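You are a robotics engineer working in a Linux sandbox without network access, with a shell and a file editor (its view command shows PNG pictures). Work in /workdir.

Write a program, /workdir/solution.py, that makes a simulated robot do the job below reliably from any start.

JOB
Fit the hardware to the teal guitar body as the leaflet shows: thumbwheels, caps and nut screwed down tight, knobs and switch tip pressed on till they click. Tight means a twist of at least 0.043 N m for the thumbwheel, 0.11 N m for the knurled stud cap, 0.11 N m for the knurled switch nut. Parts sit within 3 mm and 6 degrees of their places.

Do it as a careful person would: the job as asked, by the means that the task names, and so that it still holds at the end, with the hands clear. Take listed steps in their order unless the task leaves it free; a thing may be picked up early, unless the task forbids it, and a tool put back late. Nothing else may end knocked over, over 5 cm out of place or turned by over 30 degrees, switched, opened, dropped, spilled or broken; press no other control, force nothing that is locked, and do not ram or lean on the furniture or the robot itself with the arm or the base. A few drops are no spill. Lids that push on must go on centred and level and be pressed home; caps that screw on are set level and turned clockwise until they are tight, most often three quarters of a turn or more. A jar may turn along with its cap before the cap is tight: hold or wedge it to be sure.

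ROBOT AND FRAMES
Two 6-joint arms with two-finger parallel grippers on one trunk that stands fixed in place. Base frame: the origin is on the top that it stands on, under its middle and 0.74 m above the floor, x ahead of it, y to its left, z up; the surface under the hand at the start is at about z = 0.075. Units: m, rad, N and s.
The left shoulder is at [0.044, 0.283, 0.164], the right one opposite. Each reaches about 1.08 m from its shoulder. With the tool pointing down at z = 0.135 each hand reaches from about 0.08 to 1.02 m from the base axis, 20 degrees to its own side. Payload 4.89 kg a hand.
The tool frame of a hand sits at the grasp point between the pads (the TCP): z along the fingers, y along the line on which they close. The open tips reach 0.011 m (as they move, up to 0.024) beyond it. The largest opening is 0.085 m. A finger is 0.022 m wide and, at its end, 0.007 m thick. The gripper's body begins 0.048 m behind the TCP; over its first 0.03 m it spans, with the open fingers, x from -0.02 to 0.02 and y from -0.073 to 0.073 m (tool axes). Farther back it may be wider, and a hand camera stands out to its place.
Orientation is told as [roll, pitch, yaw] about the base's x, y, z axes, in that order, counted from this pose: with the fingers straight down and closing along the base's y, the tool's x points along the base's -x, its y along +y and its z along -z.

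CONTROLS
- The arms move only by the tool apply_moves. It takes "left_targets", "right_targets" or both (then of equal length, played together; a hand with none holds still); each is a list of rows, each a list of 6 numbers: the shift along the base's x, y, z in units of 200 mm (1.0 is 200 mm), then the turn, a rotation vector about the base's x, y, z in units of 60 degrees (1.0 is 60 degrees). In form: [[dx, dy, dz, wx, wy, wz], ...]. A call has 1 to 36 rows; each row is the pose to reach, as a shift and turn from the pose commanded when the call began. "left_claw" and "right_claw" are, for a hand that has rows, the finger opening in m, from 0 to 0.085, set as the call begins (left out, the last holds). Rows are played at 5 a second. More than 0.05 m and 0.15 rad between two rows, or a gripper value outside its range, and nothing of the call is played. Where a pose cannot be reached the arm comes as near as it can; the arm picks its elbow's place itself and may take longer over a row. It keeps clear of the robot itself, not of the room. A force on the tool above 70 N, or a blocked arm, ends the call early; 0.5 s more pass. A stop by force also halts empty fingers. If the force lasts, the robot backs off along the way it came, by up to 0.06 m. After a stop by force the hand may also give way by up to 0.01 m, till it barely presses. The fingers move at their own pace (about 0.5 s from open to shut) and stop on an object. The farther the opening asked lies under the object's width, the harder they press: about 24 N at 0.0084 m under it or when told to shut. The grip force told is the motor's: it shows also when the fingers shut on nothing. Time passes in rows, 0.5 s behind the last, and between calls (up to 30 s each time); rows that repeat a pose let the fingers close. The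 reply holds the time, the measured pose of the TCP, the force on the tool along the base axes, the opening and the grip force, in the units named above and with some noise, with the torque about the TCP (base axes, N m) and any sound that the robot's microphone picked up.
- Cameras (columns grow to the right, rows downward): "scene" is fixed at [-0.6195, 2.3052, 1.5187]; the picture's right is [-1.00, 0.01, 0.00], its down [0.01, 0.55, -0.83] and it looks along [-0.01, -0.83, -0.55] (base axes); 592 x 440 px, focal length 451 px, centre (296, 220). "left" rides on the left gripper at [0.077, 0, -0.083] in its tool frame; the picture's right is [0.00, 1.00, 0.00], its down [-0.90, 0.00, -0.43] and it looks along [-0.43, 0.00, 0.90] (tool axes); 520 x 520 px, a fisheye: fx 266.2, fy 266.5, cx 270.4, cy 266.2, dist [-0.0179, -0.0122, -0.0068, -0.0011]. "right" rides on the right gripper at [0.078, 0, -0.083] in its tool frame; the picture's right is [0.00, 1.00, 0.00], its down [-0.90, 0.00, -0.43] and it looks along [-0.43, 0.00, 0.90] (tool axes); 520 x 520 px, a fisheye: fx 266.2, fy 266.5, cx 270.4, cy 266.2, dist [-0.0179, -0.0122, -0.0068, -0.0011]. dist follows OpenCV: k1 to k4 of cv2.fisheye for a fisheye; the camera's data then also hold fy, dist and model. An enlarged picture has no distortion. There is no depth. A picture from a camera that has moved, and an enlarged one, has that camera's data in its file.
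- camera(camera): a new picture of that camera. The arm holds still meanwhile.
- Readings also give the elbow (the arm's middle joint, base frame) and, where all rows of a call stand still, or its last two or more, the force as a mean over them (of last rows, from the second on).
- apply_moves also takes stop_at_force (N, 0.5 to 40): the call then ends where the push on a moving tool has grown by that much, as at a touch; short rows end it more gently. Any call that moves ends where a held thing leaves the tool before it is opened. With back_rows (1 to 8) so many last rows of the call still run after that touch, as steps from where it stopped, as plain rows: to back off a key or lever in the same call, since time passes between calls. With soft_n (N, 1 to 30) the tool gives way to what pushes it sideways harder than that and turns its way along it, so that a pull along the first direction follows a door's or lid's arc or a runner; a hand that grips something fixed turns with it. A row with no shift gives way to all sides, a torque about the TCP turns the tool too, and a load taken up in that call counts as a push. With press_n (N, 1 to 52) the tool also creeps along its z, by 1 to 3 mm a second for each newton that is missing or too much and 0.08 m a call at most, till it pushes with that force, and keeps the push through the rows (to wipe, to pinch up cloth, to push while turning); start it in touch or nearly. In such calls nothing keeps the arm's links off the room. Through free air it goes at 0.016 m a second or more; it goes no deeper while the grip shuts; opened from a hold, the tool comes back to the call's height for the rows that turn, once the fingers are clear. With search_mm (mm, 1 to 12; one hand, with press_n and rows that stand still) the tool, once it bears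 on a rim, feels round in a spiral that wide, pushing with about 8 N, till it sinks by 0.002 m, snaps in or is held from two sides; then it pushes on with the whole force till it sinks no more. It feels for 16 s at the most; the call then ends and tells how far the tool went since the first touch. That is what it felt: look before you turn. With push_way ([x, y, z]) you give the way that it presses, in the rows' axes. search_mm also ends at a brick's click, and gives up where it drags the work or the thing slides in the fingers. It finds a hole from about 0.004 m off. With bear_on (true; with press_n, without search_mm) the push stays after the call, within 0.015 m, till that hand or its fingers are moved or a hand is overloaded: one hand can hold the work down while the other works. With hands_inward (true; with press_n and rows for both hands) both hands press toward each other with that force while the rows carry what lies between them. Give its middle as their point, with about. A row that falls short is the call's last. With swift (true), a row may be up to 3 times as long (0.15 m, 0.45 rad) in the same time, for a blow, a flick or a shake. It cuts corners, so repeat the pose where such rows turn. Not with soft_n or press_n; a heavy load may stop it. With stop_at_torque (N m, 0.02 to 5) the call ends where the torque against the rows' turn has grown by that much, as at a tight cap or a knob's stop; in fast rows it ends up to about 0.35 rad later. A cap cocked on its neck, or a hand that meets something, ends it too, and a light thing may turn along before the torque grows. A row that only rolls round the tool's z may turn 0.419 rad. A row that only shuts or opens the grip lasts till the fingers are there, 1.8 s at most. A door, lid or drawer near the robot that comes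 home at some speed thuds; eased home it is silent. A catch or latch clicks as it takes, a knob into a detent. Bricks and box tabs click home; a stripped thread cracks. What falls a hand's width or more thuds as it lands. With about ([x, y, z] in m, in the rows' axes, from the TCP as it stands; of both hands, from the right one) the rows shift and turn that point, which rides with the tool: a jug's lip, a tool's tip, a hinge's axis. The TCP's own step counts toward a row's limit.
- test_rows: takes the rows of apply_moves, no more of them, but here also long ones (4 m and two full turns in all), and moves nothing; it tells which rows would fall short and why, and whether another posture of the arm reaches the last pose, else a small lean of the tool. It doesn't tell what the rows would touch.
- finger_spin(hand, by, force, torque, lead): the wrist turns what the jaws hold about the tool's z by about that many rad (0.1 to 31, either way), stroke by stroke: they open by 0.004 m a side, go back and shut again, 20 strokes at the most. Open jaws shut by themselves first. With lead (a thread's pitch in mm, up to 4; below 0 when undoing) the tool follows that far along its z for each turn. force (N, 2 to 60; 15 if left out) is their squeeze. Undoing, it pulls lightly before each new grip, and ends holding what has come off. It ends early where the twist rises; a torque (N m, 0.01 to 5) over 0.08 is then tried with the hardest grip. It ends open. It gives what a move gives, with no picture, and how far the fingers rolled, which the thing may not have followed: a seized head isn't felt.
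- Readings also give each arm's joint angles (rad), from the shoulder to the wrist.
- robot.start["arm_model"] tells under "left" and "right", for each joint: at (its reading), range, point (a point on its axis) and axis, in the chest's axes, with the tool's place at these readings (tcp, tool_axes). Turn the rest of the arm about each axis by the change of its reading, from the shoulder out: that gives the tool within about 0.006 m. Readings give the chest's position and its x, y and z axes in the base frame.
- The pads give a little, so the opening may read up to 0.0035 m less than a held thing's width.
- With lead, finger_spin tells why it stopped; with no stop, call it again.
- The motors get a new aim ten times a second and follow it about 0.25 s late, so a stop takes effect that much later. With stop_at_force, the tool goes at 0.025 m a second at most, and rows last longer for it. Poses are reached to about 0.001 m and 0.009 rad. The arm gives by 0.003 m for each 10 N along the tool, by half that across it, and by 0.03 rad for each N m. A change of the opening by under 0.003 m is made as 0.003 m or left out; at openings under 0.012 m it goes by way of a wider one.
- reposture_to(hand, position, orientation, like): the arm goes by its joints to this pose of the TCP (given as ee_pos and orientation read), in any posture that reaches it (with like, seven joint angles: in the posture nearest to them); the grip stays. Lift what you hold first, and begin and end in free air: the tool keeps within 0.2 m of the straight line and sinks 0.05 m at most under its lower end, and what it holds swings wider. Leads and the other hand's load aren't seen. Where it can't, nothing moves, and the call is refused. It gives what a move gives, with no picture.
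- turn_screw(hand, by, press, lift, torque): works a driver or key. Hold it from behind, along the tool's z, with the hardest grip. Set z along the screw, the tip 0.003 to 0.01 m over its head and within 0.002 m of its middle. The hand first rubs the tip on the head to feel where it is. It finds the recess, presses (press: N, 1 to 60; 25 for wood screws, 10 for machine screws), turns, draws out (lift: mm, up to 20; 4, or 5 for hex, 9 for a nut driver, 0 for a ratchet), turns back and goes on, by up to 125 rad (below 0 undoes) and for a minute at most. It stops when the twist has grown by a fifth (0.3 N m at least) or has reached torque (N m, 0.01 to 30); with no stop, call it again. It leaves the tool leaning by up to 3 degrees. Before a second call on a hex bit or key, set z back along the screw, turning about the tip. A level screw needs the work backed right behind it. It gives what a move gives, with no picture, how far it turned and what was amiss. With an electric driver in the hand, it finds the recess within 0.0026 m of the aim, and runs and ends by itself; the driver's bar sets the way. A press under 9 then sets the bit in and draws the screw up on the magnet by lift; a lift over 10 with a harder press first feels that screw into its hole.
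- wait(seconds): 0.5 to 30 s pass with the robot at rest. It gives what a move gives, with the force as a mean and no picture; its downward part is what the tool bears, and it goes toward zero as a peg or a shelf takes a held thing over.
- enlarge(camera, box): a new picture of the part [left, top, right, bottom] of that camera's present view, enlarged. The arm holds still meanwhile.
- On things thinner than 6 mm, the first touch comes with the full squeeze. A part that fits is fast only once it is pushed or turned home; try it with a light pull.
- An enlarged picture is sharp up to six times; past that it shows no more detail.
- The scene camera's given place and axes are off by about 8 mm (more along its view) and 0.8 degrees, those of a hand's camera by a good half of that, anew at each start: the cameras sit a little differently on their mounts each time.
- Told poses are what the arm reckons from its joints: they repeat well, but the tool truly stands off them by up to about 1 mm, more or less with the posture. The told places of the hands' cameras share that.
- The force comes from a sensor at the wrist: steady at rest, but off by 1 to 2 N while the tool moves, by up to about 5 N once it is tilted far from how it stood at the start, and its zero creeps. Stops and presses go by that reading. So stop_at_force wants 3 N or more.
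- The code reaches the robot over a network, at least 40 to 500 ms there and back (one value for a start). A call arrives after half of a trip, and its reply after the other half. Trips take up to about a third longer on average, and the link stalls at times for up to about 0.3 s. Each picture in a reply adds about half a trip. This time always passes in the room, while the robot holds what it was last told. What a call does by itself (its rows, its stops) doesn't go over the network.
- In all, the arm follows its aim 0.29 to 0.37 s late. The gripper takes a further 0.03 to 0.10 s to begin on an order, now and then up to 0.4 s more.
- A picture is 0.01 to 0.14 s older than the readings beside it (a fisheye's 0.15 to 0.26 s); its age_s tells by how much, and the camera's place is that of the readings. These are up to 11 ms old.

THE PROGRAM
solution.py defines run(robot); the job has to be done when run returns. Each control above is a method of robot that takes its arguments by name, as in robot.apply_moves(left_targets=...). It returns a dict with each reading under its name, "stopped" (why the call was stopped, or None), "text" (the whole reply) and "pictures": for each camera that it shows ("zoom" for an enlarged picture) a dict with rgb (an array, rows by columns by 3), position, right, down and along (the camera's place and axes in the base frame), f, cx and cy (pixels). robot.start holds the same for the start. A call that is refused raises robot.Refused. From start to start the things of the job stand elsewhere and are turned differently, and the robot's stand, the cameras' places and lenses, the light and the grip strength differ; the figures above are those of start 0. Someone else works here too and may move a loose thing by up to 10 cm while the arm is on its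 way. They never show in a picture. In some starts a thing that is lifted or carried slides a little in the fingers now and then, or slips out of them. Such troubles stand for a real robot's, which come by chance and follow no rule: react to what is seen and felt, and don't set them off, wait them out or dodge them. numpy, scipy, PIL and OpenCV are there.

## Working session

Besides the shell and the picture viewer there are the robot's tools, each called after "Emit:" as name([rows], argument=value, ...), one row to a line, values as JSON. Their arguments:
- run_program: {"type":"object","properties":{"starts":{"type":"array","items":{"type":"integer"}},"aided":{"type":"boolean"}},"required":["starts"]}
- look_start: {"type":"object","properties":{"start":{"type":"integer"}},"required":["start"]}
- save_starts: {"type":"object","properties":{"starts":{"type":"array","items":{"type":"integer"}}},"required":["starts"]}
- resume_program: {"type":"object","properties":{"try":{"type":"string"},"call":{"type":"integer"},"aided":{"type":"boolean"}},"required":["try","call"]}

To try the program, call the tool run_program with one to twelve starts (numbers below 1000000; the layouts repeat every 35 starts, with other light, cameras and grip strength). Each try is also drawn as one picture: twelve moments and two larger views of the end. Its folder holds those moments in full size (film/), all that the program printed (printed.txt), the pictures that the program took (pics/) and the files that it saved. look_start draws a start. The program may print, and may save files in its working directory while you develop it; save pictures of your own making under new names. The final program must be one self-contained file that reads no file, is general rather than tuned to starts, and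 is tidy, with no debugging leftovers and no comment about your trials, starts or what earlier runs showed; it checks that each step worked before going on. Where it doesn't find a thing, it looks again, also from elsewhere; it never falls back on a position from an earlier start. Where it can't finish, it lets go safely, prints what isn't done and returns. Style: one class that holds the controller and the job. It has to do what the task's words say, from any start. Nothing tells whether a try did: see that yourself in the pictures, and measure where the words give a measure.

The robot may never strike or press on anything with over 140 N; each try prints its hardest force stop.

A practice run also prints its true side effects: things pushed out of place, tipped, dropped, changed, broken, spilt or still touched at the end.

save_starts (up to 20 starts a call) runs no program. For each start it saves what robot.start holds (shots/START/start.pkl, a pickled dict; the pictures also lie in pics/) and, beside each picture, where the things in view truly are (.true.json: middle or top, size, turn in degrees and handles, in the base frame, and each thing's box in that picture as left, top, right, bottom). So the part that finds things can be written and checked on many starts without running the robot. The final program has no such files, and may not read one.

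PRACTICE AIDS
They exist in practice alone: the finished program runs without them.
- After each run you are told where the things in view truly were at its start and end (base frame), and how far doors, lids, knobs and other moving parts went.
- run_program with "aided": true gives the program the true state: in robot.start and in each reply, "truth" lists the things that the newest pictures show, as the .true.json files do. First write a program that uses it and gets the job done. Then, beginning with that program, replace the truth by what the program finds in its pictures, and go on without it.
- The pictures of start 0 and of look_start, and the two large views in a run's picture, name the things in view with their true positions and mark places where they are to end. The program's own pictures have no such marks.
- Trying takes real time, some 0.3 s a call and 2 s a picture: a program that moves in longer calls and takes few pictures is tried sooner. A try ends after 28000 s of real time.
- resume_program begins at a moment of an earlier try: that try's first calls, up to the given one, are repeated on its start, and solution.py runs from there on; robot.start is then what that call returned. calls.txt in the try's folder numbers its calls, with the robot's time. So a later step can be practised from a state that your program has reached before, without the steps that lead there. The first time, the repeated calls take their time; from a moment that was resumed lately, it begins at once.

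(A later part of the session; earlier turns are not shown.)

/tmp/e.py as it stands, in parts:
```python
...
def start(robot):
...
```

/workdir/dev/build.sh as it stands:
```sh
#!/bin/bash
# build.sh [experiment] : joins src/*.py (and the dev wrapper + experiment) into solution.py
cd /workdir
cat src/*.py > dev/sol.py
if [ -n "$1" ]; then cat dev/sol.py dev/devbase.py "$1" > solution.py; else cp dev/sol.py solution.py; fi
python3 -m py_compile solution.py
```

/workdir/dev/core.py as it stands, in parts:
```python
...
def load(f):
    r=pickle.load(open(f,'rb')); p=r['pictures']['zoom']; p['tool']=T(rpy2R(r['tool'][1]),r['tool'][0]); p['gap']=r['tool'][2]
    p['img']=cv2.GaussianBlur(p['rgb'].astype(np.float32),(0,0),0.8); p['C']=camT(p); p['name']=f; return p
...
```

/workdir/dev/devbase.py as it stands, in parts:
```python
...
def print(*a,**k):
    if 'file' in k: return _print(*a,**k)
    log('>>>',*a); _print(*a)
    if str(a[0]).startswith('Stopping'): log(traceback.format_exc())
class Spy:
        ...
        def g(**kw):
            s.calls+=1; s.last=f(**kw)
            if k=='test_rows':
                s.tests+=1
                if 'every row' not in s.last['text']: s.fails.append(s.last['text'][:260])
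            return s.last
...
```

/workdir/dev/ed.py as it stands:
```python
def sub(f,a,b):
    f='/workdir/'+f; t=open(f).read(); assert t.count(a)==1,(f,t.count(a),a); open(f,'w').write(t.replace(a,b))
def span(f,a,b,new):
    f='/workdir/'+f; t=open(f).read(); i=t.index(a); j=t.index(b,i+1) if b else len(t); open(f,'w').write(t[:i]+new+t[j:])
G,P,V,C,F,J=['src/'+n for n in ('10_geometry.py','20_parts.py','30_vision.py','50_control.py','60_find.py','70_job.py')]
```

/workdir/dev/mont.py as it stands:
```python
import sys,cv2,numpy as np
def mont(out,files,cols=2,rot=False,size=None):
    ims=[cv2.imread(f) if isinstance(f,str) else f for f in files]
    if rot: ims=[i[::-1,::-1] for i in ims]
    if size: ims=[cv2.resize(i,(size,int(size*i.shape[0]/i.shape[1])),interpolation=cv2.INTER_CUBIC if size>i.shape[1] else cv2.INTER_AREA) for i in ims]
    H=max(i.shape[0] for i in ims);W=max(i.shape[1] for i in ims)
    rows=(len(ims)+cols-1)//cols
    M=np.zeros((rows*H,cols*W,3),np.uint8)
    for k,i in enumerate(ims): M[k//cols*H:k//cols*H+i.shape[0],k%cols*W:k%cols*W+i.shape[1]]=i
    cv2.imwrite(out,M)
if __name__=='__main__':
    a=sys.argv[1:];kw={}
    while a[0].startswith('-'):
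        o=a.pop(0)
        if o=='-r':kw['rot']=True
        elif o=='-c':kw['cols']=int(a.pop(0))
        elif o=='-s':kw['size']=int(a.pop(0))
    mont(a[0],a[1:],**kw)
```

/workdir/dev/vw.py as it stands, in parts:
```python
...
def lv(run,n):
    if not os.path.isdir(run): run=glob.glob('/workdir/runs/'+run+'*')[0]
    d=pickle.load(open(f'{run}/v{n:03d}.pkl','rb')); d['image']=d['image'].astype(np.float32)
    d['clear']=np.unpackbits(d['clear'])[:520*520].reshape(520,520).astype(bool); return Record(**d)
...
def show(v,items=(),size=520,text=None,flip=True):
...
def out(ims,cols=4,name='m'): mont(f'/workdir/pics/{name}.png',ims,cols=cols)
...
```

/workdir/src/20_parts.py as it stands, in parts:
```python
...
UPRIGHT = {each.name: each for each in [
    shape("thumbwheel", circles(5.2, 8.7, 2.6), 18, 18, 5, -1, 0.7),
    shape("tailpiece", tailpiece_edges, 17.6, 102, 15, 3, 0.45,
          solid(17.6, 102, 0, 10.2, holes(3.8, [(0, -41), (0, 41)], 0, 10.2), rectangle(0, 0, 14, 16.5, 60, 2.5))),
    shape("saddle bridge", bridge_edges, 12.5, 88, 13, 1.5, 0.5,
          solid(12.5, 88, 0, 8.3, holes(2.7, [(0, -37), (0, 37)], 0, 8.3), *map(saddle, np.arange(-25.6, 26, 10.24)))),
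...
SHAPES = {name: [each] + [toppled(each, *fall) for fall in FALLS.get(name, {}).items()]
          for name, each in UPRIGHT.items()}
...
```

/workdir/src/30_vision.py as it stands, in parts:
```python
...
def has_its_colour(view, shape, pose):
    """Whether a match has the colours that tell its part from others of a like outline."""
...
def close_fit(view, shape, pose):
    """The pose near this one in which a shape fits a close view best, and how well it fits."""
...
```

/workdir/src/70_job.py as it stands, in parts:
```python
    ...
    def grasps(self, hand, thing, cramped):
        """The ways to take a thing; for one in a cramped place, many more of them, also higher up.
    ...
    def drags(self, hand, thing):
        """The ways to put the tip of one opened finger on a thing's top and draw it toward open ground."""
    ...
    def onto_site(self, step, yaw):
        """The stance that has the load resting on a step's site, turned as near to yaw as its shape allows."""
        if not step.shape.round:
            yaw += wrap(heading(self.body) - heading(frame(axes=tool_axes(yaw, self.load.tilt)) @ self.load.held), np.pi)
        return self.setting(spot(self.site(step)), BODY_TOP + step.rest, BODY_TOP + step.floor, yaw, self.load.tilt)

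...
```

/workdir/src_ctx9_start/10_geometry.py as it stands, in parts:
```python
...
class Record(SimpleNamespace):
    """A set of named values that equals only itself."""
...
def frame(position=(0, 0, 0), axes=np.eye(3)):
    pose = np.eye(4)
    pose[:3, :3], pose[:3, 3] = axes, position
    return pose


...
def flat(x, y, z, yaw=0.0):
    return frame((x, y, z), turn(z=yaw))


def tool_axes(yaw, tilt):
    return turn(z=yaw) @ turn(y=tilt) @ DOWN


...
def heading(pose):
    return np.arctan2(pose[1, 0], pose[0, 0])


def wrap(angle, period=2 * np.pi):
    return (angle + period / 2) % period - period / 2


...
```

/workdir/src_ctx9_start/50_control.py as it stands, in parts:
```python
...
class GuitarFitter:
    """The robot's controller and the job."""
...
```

```bash
cd /workdir/dev; python - <<'EOF'
from ed import *
sub(J,'''            yaw += wrap(heading(self.body) - heading(frame(axes=tool_axes(yaw, self.load.tilt)) @ self.load.held), np.pi)
''','''            facing = heading(frame(axes=tool_axes(yaw, self.load.tilt)) @ self.load.held)
            yaw += wrap(heading(self.body) - facing, np.pi)
''')
EOF
cd ..; dev/build.sh dev/none.py; awk 'length>120 {print FILENAME": "FNR": "length}' src/*.py; cat dev/q3.py | head -40; cat dev/t1.py
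```

```text
from vw import *
from t1 import *
import time
d=pickle.load(open('/workdir/runs/030_start37/snap_14.pkl','rb'))
g=mk()
for k in ('body','shelf','kit','board','base'): setattr(g,k,d[k])
g.loose=[Record(shape=[x for x in SHAPES[k[0]] if x.rest==k[1]][0],pose=p,score=s,leaning=False) for k,p,s in d['loose']]
for s,(a,b) in zip(g.steps,d['steps']): s.on,s.done=a,b
t=[t for t in g.loose if t.shape.name=='gold knob'][0]; print(t.pose[:3,3],g.kit,g.shelf)
O=g.grasps('right',t,True); P=g.obstacles(t)
R=np.array([g.room('right',o.stances,o.gap,P).min() for o in O])
for k in np.argsort(-R)[:10]:
    o=O[k]; per=[g.room('right',o.stances,o.gap,[p]).min() for p in P]; j=int(np.argmin(per))
    print(np.round(o.stances[-1],3),'shift',o.shift,'room %.1f'%(R[k]*1000),'strain %.2f'%max(g.strain('right',s) for s in o.stances),'by',j,np.round(P[j][0].mean(),3),round(P[j][1],3),np.round(g.room('right',o.stances,o.gap,P)*1000,1))
from vw import *
import time
class R: pass
def mk():
    s=pickle.load(open('/workdir/shots/0/start.pkl','rb')); r=R(); r.start=s; return GuitarFitter(r)
if __name__=='__main__':
  for s in (1,2,3,4,5,6,7,8,9,11,14,16):
    run=f'/workdir/runs/012_start{s}'; V=views(run)[6:]; T=pickle.load(open(run+'/all.pkl','rb'))
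    g=mk(); t0=time.time(); ok=g.find_body(V)
    if not ok: print(s,'no body'); continue
    g.shelf=shelf_front(V,g.outline().real.max()-.01); g.kit=kit_corner(V,g.shelf,g.outline().imag.min()-.02); g.take_stock(V,False)
    o=[]
    for t in g.loose:
        m=[u for u in T if abs(complex(*u['centre'][:2])-spot(t.pose))<.005 and all(w in u['name'] for w in t.shape.name.split())]
        o.append('%s%s%.2f'%(''.join(w[0] for w in t.shape.name.split()),'' if m else '!',t.score))
    print(s,(g.body[:2,3]*1000).round(),'shelf %.3f'%(g.shelf-g.body[0,3]),'kit',(g.kit-g.body[:2,3]).round(3) if g.kit is not None else None,len(g.loose),' '.join(o),'%.0fs'%(time.time()-t0))
def snap(run,k):
    d=pickle.load(open(glob.glob('/workdir/runs/'+run)[0]+'/snap_%02d.pkl'%k,'rb')); g=mk()
    for a in ('mount','aim','body','shelf','kit','board','working'): setattr(g,a,d[a])
    g.loose=[Record(shape=[x for x in SHAPES[a[0]] if x.rest==a[1]][0],pose=p,score=s,leaning=False) for a,p,s in d['loose']]
    for s,(a,b) in zip(g.steps,d['steps']): s.on,s.done=a,b
    return g
```

```bash
cd /workdir/dev; cat ../src_ctx9_start/*.py > /tmp/old_sol.py; cat > cmp1.py <<'EOF'
import sys,pickle,glob,numpy as np
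sys.path.insert(0,'/tmp')
import old_sol, sol
class R: pass
def mk(M):
    r=R(); r.start=pickle.load(open('/workdir/shots/0/start.pkl','rb')); g=M.GuitarFitter(r)
    d=pickle.load(open('/workdir/runs/032_start36/snap_00.pkl','rb'))
    for a in ('mount','aim','body','shelf','kit','board','working'): setattr(g,a,d[a])
    g.loose=[M.Record(shape=[x for x in M.SHAPES[a[0]] if x.rest==a[1]][0],pose=p,score=s,leaning=False) for a,p,s in d['loose']]
    return g
a,b=mk(old_sol),mk(sol)
for k in range(0,17,2):
  for lean in (False,True):
    for cr in (False,True):
        a.loose[k].leaning=b.loose[k].leaning=lean
        A,B=a.grasps('left',a.loose[k],cr),b.grasps('left',b.loose[k],cr)
        assert len(A)==len(B) and all(np.allclose(x.stances,y.stances) and x.gap==y.gap and x.cost==y.cost and x.tumbling==y.tumbling for x,y in zip(A[::7],B[::7]))
  A,B=list(a.drags('left',a.loose[k])),list(b.drags('left',b.loose[k]))
  assert all(np.allclose(x.stances,y.stances) for x,y in zip(A,B))
print('same')
EOF
python cmp1.py
```

```text
same
```

Emit:
run_program(starts=[40,42,43,49])

```text
start 40: the program ran to its end; ended at 2152 s after 828 calls; force stops 0; side effects: none; picture: runs/033_start40/film.png
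truly, at the start (base frame, m): black pickup middle [0.313, 0.432, 0.013], turned -134.0 degrees; pickup ring middle [0.231, 0.284, 0.004], turned 101.0 degrees; silver pickup middle [0.475, 0.329, 0.013], turned 70.0 degrees; pickup ring middle [0.385, 0.329, 0.004], turned 6.0 degrees; saddle bridge middle [0.193, 0.191, 0.007], turned 17.0 degrees; tailpiece middle [0.081, 0.237, 0.008], turned 25.0 degrees; round switch plate middle [0.471, -0.279, 0.018], turned -88.0 degrees; thumbwheel middle [0.531, -0.277, 0.02], turned -88.0 degrees; knurled stud cap middle [0.528, -0.402, 0.006], turned 179.0 degrees; thumbwheel middle [0.533, -0.337, 0.02], turned -88.0 degrees; knurled stud cap middle [0.294, -0.392, 0.006], turned 23.0 degrees; knurled switch nut middle [0.473, -0.339, 0.02], turned -88.0 degrees; switch tip middle [0.4, -0.352, 0.005], turned 57.0 degrees; gold control knob middle [0.33, -0.269, 0.008], turned -118.0 degrees; gold control knob middle [0.309, -0.327, 0.008], turned -106.0 degrees; black control knob middle [0.122, -0.18, 0.008], turned -115.0 degrees
truly, at the end (base frame, m): black pickup middle [0.398, -0.079, 0.043], turned -89.0 degrees; pickup ring middle [0.397, 0.014, 0.046], turned 91.0 degrees; silver pickup middle [0.397, 0.015, 0.043], turned 91.0 degrees; pickup ring middle [0.398, -0.08, 0.046], turned -89.0 degrees; saddle bridge middle [0.396, 0.064, 0.058], turned 91.0 degrees; tailpiece middle [0.396, 0.115, 0.052], turned 91.0 degrees; round switch plate middle [0.482, -0.141, 0.043], turned -70.0 degrees; thumbwheel middle [0.36, 0.064, 0.049], turned -37.0 degrees; knurled stud cap middle [0.437, 0.115, 0.061], turned -80.0 degrees; thumbwheel middle [0.434, 0.065, 0.049], turned -47.0 degrees; knurled stud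 cap middle [0.355, 0.114, 0.061], turned 163.0 degrees; knurled switch nut middle [0.481, -0.14, 0.047], turned -74.0 degrees; switch tip middle [0.481, -0.14, 0.063], turned -150.0 degrees; gold control knob middle [0.279, 0.076, 0.053], turned -55.0 degrees; gold control knob middle [0.307, 0.028, 0.053], turned -42.0 degrees; black control knob middle [0.328, 0.17, 0.053], turned -128.0 degrees
All parts are fitted.

start 42: the program ran to its end; ended at 2453 s after 918 calls; force stops 0; side effects: none; picture: runs/033_start42/film.png
truly, at the start (base frame, m): black pickup middle [0.383, 0.471, 0.013], turned -167.0 degrees; pickup ring middle [0.363, 0.328, 0.004], turned 3.0 degrees; silver pickup middle [0.563, 0.339, 0.013], turned -89.0 degrees; pickup ring middle [0.466, 0.334, 0.004], turned 2.0 degrees; saddle bridge middle [0.526, 0.453, 0.007], turned 53.0 degrees; tailpiece middle [0.169, 0.39, 0.008], turned -173.0 degrees; round switch plate middle [0.51, -0.235, 0.018], turned -90.0 degrees; thumbwheel middle [0.57, -0.235, 0.02], turned -90.0 degrees; knurled stud cap middle [0.196, -0.017, 0.006], turned 148.0 degrees; thumbwheel middle [0.57, -0.295, 0.02], turned -90.0 degrees; knurled stud cap middle [0.344, -0.21, 0.006], turned -74.0 degrees; knurled switch nut middle [0.51, -0.295, 0.02], turned -90.0 degrees; switch tip middle [0.431, -0.216, 0.005], turned -99.0 degrees; gold control knob middle [0.319, -0.331, 0.008], turned -128.0 degrees; gold control knob middle [0.383, -0.362, 0.008], turned -22.0 degrees; black control knob middle [0.243, -0.078, 0.008], turned -154.0 degrees
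truly, at the end (base frame, m): black pickup middle [0.448, -0.03, 0.043], turned 90.0 degrees; pickup ring middle [0.447, 0.064, 0.046], turned -90.0 degrees; silver pickup middle [0.447, 0.065, 0.043], turned -90.0 degrees; pickup ring middle [0.449, -0.03, 0.046], turned -90.0 degrees; saddle bridge middle [0.446, 0.114, 0.058], turned 90.0 degrees; tailpiece middle [0.447, 0.165, 0.052], turned 90.0 degrees; round switch plate middle [0.53, -0.091, 0.043], turned -69.0 degrees; thumbwheel middle [0.484, 0.115, 0.049], turned -42.0 degrees; knurled stud cap middle [0.487, 0.165, 0.061], turned 132.0 degrees; thumbwheel middle [0.41, 0.115, 0.049], turned -38.0 degrees; knurled stud cap middle [0.405, 0.165, 0.061], turned -59.0 degrees; knurled switch nut middle [0.53, -0.09, 0.047], turned -76.0 degrees; switch tip middle [0.53, -0.09, 0.063], turned -132.0 degrees; gold control knob middle [0.357, 0.078, 0.053], turned -29.0 degrees; gold control knob middle [0.329, 0.126, 0.053], turned 126.0 degrees; black control knob middle [0.35, 0.174, 0.053], turned -140.0 degrees
Trying again: the black pickup slipped out of the fingers.
Trying again: the black knob has to be taken anew.
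All parts are fitted.

start 43: the program ran to its end; ended at 2457 s after 922 calls; force stops 0; side effects: none; picture: runs/033_start43/film.png
truly, at the start (base frame, m): black pickup middle [0.403, 0.283, 0.013], turned -88.0 degrees; pickup ring middle [0.451, 0.444, 0.004], turned 41.0 degrees; silver pickup middle [0.504, 0.337, 0.013], turned -138.0 degrees; pickup ring middle [0.332, 0.419, 0.004], turned -5.0 degrees; saddle bridge middle [0.293, 0.295, 0.007], turned -61.0 degrees; round switch plate middle [0.476, -0.303, 0.018], turned -95.0 degrees; thumbwheel middle [0.536, -0.308, 0.02], turned -95.0 degrees; knurled stud cap middle [0.255, -0.415, 0.006], turned 177.0 degrees; thumbwheel middle [0.531, -0.368, 0.02], turned -95.0 degrees; knurled stud cap middle [0.445, -0.425, 0.006], turned 95.0 degrees; knurled switch nut middle [0.471, -0.362, 0.02], turned -95.0 degrees; switch tip middle [0.37, -0.323, 0.005], turned -157.0 degrees; gold control knob middle [0.246, -0.307, 0.008], turned -39.0 degrees; black control knob middle [0.321, -0.249, 0.008], turned -35.0 degrees; black control knob middle [0.277, -0.358, 0.008], turned 2.0 degrees; guitar body leaflet middle [0.681, 0.023, 0.208], turned -91.0 degrees
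truly, at the end (base frame, m): black pickup middle [0.398, -0.078, 0.043], turned -90.0 degrees; pickup ring middle [0.399, -0.079, 0.046], turned 90.0 degrees; silver pickup middle [0.398, 0.016, 0.043], turned -90.0 degrees; pickup ring middle [0.399, 0.016, 0.046], turned -89.0 degrees; saddle bridge middle [0.398, 0.067, 0.058], turned -90.0 degrees; tailpiece middle [0.396, 0.116, 0.052], turned -90.0 degrees; round switch plate middle [0.48, -0.139, 0.043], turned -77.0 degrees; thumbwheel middle [0.36, 0.066, 0.049], turned -49.0 degrees; knurled stud cap middle [0.438, 0.116, 0.061], turned -153.0 degrees; thumbwheel middle [0.434, 0.066, 0.049], turned -32.0 degrees; knurled stud cap middle [0.356, 0.116, 0.061], turned 129.0 degrees; knurled switch nut middle [0.48, -0.14, 0.047], turned -67.0 degrees; switch tip middle [0.48, -0.14, 0.063], turned 120.0 degrees; gold control knob middle [0.279, 0.078, 0.053], turned 1.0 degrees; gold control knob middle [0.307, 0.03, 0.053], turned 77.0 degrees; black control knob middle [0.301, 0.126, 0.053], turned 17.0 degrees
All parts are fitted.

start 49: the program ran to its end; ended at 2875 s after 1481 calls; force stops 0; side effects: none; picture: runs/033_start49/film.png
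truly, at the start (base frame, m): black pickup middle [0.475, 0.313, 0.013], turned -114.0 degrees; pickup ring middle [0.459, 0.495, 0.004], turned -37.0 degrees; silver pickup middle [0.571, 0.481, 0.013], turned 176.0 degrees; pickup ring middle [0.52, 0.389, 0.004], turned 102.0 degrees; saddle bridge middle [0.218, 0.33, 0.007], turned 3.0 degrees; tailpiece middle [0.298, 0.459, 0.008], turned 20.0 degrees; round switch plate middle [0.523, -0.229, 0.018], turned -86.0 degrees; thumbwheel middle [0.583, -0.224, 0.02], turned -86.0 degrees; knurled stud cap middle [0.171, -0.097, 0.006], turned 135.0 degrees; thumbwheel middle [0.587, -0.284, 0.02], turned -86.0 degrees; knurled stud cap middle [0.59, -0.357, 0.006], turned 87.0 degrees; knurled switch nut middle [0.528, -0.289, 0.02], turned -86.0 degrees; switch tip middle [0.366, -0.237, 0.005], turned 11.0 degrees; gold control knob middle [0.17, -0.198, 0.008], turned -158.0 degrees; gold control knob middle [0.402, -0.289, 0.008], turned 101.0 degrees; black control knob middle [0.221, -0.364, 0.008], turned 174.0 degrees
truly, at the end (base frame, m): black pickup middle [0.45, -0.032, 0.043], turned -89.0 degrees; pickup ring middle [0.447, 0.063, 0.046], turned -89.0 degrees; silver pickup middle [0.447, 0.063, 0.043], turned 91.0 degrees; pickup ring middle [0.45, -0.032, 0.046], turned 90.0 degrees; saddle bridge middle [0.447, 0.112, 0.058], turned 91.0 degrees; tailpiece middle [0.445, 0.162, 0.052], turned 91.0 degrees; round switch plate middle [0.533, -0.092, 0.043], turned 82.0 degrees; thumbwheel middle [0.484, 0.113, 0.049], turned -39.0 degrees; knurled stud cap middle [0.405, 0.162, 0.061], turned 155.0 degrees; thumbwheel middle [0.41, 0.112, 0.049], turned -36.0 degrees; knurled stud cap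 middle [0.487, 0.163, 0.061], turned 164.0 degrees; knurled switch nut middle [0.533, -0.092, 0.047], turned -77.0 degrees; switch tip middle [0.533, -0.092, 0.063], turned -139.0 degrees; gold control knob middle [0.329, 0.122, 0.053], turned -143.0 degrees; gold control knob middle [0.358, 0.075, 0.053], turned 148.0 degrees; black control knob middle [0.221, -0.364, 0.008], turned 174.0 degrees
Trying again: the stud cap is not where it was seen.
Trying again: the black knob is not where it was seen.
Trying again: the black knob is not where it was seen.
Trying again: the black knob is not where it was seen.
Trying again: the black knob is not where it was seen.
Trying again: the black knob is not where it was seen.
Trying again: the black knob is not where it was seen.
Trying again: the black knob is not where it was seen.
Trying again: the black knob is not where it was seen.
Trying again: the black knob is not where it was seen.
Trying again: the black knob is not where it was seen.
Trying again: the black knob is not where it was seen.
Trying again: the black knob is not where it was seen.
Stopping: the black knob could not be fitted.
Not done: black knob.
```

```bash
cd /workdir; head -12 runs/033_start49/log.txt | cut -c1-700; sed -n "/== STEP 15 /,\$p" runs/033_start49/log.txt | grep -E "STEP|sight|shut|>>>|put_down|NONE|leant|go |knob" | cut -c1-230 | head -70
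```

```text
cal left 0.99
cal right 0.97
body True [449.9  66.2  42.2] r[ -0.    0.  -89.9] q0.89
stock v16 shelf 0.6258033543071582 kit [ 0.29 -0.38] board [ 556.2 -256.1]
    tailpiece [298 459   0] 0.90; pickup ring [458 496   0] 0.87; black pickup [475 313   0] 0.74; pickup ring [520 389   0] 0.84; saddle bridge [217 330   0] 0.77; silver pickup [570 481   0] 0.72; gold knob [ 401 -288    0] 0.96; gold knob [ 169 -198    0] 0.93; switch plate [ 523 -228   17] 0.95; black knob [ 457 -345    0] 0.84; black knob [ 220 -364    0] 0.77; stud cap [ 588 -356    0] 0.95; stud cap [170 -96   0] 0.95; switch tip/lying [ 365 -237    0] 0.90; switch nut [ 527 -288   17] 0.95; thumbwheel [ 587 -284   17] 0.93; thumbwheel [ 582 -224   17] 0.92
== STEP 0 thumbwheel call 63 t64
  go right [ 587.4 -284.3   40.6] y0.00 t0.00 gap 30 room 8.6 tests 1 cpu 1.7 
  sight v17 thumbwheel upright True [ 587.3 -284.3   17.4] r[0. 0. 0.] d [-0.1 -0. ] q ['1.00']
    {'stop_at_force': 5} goal [ 587.3 -284.3   40.6] c71 t90 [ 587.6 -284.7   40.8] [0.002, 0.001, 0.0] F [0.3, 0.6, 0.5] Tz 0.03 gap 29.6 g0 | 
     shut goal [ 587.3 -284.3   40.6] c72 t91 [ 587.6 -284.7   40.8] [0.002, 0.001, 0.0] F [-0.1, 0.5, 0.1] Tz 0.03 gap 17.9 g41 | 
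  held v18 [-0.5  0.1 23.4] d [ 0.2  0.7 -0. ] r[-0. -0.  0.] q0.96
    {'stop_at_force': 14} goal [ 587.3 -284.3   56.6] c74 t94 [ 587.6 -284.6   56.3] [0.002, 0.001, 0.0] F [-0.1, 0.1, 0.2] Tz 0.01 gap 17.9 g41 | 
== STEP 15 black knob call 756 t2028
  go right [ 456.8 -342.6   29.1] y-1.26 t-0.15 gap 37 room 9.5 tests 1 cpu 2.0 
  sight v121 black knob upright True [ 458.3 -344.9    0. ] r[0. 0. 0.] d [0.6 0.4] q ['0.91']
     shut goal [ 457.4 -342.2   29.1] c764 t2042 [ 457.4 -342.6   29.1] [0.0, -0.15, -1.258] F [-0.2, 0.9, 2.0] Tz -0.01 gap 24.3 g41 | 
  go right [349.7 171.2  75.9] y0.91 t-0.15 gap 32 room 11.4 tests 1 cpu 0.1 
  go right [350.2 171.8  86.5] y0.91 t0.00 gap 32 room 12.1 tests 1 cpu 0.1 
     shut goal [350.2 171.8 100.5] c781 t2073 [350.  171.3 100.1] [0.004, 0.0, 0.916] F [-0.2, 1.1, 1.5] Tz -0.01 gap 0.0 g29 | 
  gauge black knob 4N foot 2.9c
== STEP 16 black knob call 783 t2080
  go right [ 223.4 -359.3   30.2] y0.94 t0.45 gap 37 room 18.3 tests 1 cpu 0.8 
  sight v125 black knob upright False [ 220.3 -363.5    0. ] r[0. 0. 0.] d [0. 0.] q ['0.54']
    black knob [ 220 -363    0] 0.63
>>> Trying again: the black knob is not where it was seen.
  go right [ 223.5 -359.3   30.2] y0.94 t0.45 gap 37 room 18.2 tests 1 cpu 0.7 
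  sight v128 black knob upright False [ 220.4 -363.5    0. ] r[0. 0. 0.] d [0. 0.] q ['0.57']
>>> Trying again: the black knob is not where it was seen.
    black knob [ 219 -364    0] 0.72
  go right [ 222.7 -360.7   30.2] y0.94 t0.45 gap 37 room 18.0 tests 1 cpu 0.7 
  sight v155 black knob upright False [ 219.7 -364.9    0. ] r[0. 0. 0.] d [0. 0.] q ['0.54']
    black knob [ 220 -364    0] 0.63
>>> Trying again: the black knob is not where it was seen.
  go right [ 222.3 -357.8   29.8] y1.26 t0.60 gap 37 room 30.0 tests 1 cpu 0.7 
  sight v158 black knob upright False [ 220.2 -364.1    0. ] r[0. 0. 0.] d [0. 0.] q ['0.74']
>>> Trying again: the black knob is not where it was seen.
    black knob [ 220 -365    0] 0.74
  go right [ 223.  -361.2   30.2] y0.94 t0.45 gap 37 room 17.5 tests 1 cpu 0.7 
  sight v185 black knob upright False [ 220.  -365.4    0. ] r[0. 0. 0.] d [0. 0.] q ['0.53']
    black knob [ 220 -364    0] 0.65
>>> Trying again: the black knob is not where it was seen.
  go right [ 224.4 -361.    30.2] y0.63 t0.45 gap 37 room 9.0 tests 1 cpu 0.8 
  sight v188 black knob upright False [ 220.2 -364.1    0. ] r[0. 0. 0.] d [0. 0.] q ['0.58']
>>> Trying again: the black knob is not where it was seen.
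    black knob [ 220 -365    0] 0.71
  go right [ 223.4 -361.    30.2] y0.94 t0.45 gap 37 room 17.3 tests 1 cpu 0.7 
  sight v215 black knob upright False [ 220.3 -365.2    0. ] r[0. 0. 0.] d [0. 0.] q ['0.57']
    black knob [ 220 -363    0] 0.63
>>> Trying again: the black knob is not where it was seen.
  go right [ 222.5 -358.7   30.2] y1.26 t0.45 gap 37 room 10.7 tests 1 cpu 0.7 
  sight v218 black knob upright False [ 220.9 -363.7    0. ] r[0. 0. 0.] d [0. 0.] q ['0.62']
>>> Trying again: the black knob is not where it was seen.
    black knob [ 219 -364    0] 0.73
  go right [ 222.8 -360.7   30.2] y0.94 t0.45 gap 37 room 17.9 tests 1 cpu 0.6 
  sight v245 black knob upright False [ 219.8 -364.9    0. ] r[0. 0. 0.] d [0. 0.] q ['0.53']
    black knob [ 220 -364    0] 0.63
>>> Trying again: the black knob is not where it was seen.
  go right [ 224.3 -360.9   30.2] y0.63 t0.45 gap 37 room 9.1 tests 1 cpu 0.7 
  sight v248 black knob upright False [ 220.1 -364.     0. ] r[0. 0. 0.] d [0. 0.] q ['0.57']
>>> Trying again: the black knob is not where it was seen.
    black knob [ 220 -365    0] 0.73
  go right [ 224.4 -362.2   30.2] y0.63 t0.45 gap 37 room 8.2 tests 1 cpu 0.7 
  sight v275 black knob upright False [ 220.2 -365.3    0. ] r[0. 0. 0.] d [0. 0.] q ['0.58']
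    black knob [ 221 -364    0] 0.66
>>> Trying again: the black knob is not where it was seen.
  go right [ 222.7 -359.1   30.2] y1.26 t0.45 gap 37 room 10.6 tests 1 cpu 0.7 
  sight v278 black knob upright False [ 221.1 -364.     0. ] r[0. 0. 0.] d [0. 0.] q ['0.61']
>>> Trying again: the black knob is not where it was seen.
>>> Stopping: the black knob could not be fitted.
    self.snap('%02d'%k if not step.done else 'f%02d'%k); log('== STEP',k,step.name,'call',self.robot.calls,'t%.0f'%self.state['time']); super().carry_out(step)
<run_path>.Trouble: the black knob could not be fitted
>>> Not done: black knob.
```

```bash
cd /workdir; cat dev/vw.py; cat dev/lg.py
```

```text
import sys,glob,pickle,os; sys.path.insert(0,'/workdir/dev')
from sol import *
from mont import mont
np.set_printoptions(precision=2,suppress=True,linewidth=200)
def last(k=1): return sorted(glob.glob('/workdir/runs/*'))[-k]
def lv(run,n):
    if not os.path.isdir(run): run=glob.glob('/workdir/runs/'+run+'*')[0]
    d=pickle.load(open(f'{run}/v{n:03d}.pkl','rb')); d['image']=d['image'].astype(np.float32)
    d['clear']=np.unpackbits(d['clear'])[:520*520].reshape(520,520).astype(bool); return Record(**d)
def views(run):
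    if not os.path.isdir(run): run=glob.glob('/workdir/runs/'+run+'*')[0]
    return [lv(run,int(f[-7:-4])) for f in sorted(glob.glob(run+'/v[0-9][0-9][0-9].pkl'))]
def show(v,items=(),size=520,text=None,flip=True):
    k=size/520; im=cv2.resize(v.image[:,:,::-1].astype(np.uint8),(size,size),interpolation=cv2.INTER_CUBIC if k>1 else cv2.INTER_AREA)
    for it in items:
        pose,model=it[:2]; col=it[2] if len(it)>2 else (0,0,255)
        e=model(carry(inverse(pose),v.pose[:3,3])) if callable(model) else model
        for u in project(v,carry(pose,e[:,:3])):
            if np.abs(u).max()<2000: cv2.circle(im,tuple(int(round(((a+.5)*k-.5)*16)) for a in u),18,col,-1,cv2.LINE_AA,4)
    im=(im[::-1,::-1] if flip else im).copy()
    cv2.putText(im,text if text is not None else f'{getattr(v,"n","")} {getattr(v,"tag","")}',(4,16),0,0.5,(0,255,255),1,cv2.LINE_AA)
    return im
def out(ims,cols=4,name='m'): mont(f'/workdir/pics/{name}.png',ims,cols=cols)
def ortho(v,pose,z,half,ppm=8,grid=5):
    n=int(2*half*ppm); a=(np.arange(n)-(n-1)/2)/ppm
    X,Y=np.meshgrid(a,-a); P=np.stack([X,Y,np.full_like(X,z)],-1)*MM
    im=sample(v.image,project(v,carry(pose,P)))[:,:,::-1].astype(np.uint8).copy()
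    if grid:
        for g in np.arange(-(half//grid)*grid,half+1,grid):
            for h in np.arange(-(half//grid)*grid,half+1,grid):
                cv2.circle(im,(int(round(g*ppm+(n-1)/2)),int(round(h*ppm+(n-1)/2))),2 if g==0 or h==0 else 1,(0,0,255),-1)
    return im
def mosaic(V,z=0,ppm=.6,x=(0.02,.72),y=(-.56,.82)):
    xs=np.arange(x[1],x[0],-MM/ppm); ys=np.arange(y[1],y[0],-MM/ppm); Y,X=np.meshgrid(ys,xs); P=np.stack([X,Y,np.full_like(X,z)],-1)
    im=np.zeros(X.shape+(3,),np.float32); best=np.full(X.shape,1e9)
    for v in V:
        px=project(v,P); d=np.where(in_picture(v,px),np.hypot(X-v.pose[0,3],Y-v.pose[1,3]),1e9); m=d<best
        im[m]=sample(v.image,px)[m]; best=np.minimum(best,d)
    return im[:,:,::-1].astype(np.uint8).copy(),(lambda p:(int((y[1]-p[1])*1000*ppm),int((x[1]-p[0])*1000*ppm)))
import sys,re,glob
run=glob.glob('/workdir/runs/'+sys.argv[1])[0]; ks=sys.argv[2].split(',') if len(sys.argv)>2 else None
t=open(run+'/log.txt').read()
for b in re.split(r'\n(?=== STEP)',t):
    m=re.match(r'== STEP (\d+)',b)
    if ks and not (m and m.group(1) in ks): continue
    for l in b.split('\n'):
        if l.startswith('    ') and ';' in l and ' c' not in l[:60] and '|' not in l:
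            if len(sys.argv)>3: print('   ',[x for x in l.split(';') if sys.argv[3] in x])
            continue
        l=re.sub(r'\s+',' ',l).replace("{'stop_at_force': ",'{').replace('stopped in row','STOP').replace(' hand): force',')').replace('stopped: the twist at the wrist rose to the torque asked for','TIGHT').replace('fingers rolled','rolled').replace('[ ','[').replace(' ]',']').replace(' r[0. 0. 0.]','').replace('-0. ','0 ').replace('0. ','0 ')
        l=re.sub(r' r\[-?0 -?0 -?0\.\]','',l); l=re.sub(r' \[-?\d\.\d+, -?\d\.\d+, -?\d\.\d+\] F',' F',l); l=re.sub(r'shelf 0.*','',l); l=re.sub(r' cpu [\d.]+','',l); l=re.sub(r' Tz \S+','',l)
        print(l[:210])
```

```bash
cd /workdir/dev; cat > k1.py <<'EOF'
from vw import *
ims=[]
sh=UPRIGHT['black knob']
for n in (121,125,158,188,218):
    v=lv('033_start49',n); P=flat(.2205,-.364,0) if n>121 else flat(.458,-.345,0)
    p,q=close_fit(v,sh,P); print(n,p[:3,3]*1000,q,has_its_colour(v,sh,p))
    ims+= [show(v),show(v,[(p,sh.edges)])]
out(ims[0::2]+ims[1::2],5)
EOF
python k1.py
```

```text
121 [ 458.29 -344.92   -0.01] 0.9078947368421053 True
125 [ 220.93 -364.21   -0.  ] 0.5394736842105263 True
158 [ 221.12 -364.11   -0.01] 0.0 False
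188 [ 221.21 -364.25   -0.  ] 0.5657894736842105 True
218 [ 220.7 -364.2   -0. ] 0.6052631578947368 True
```

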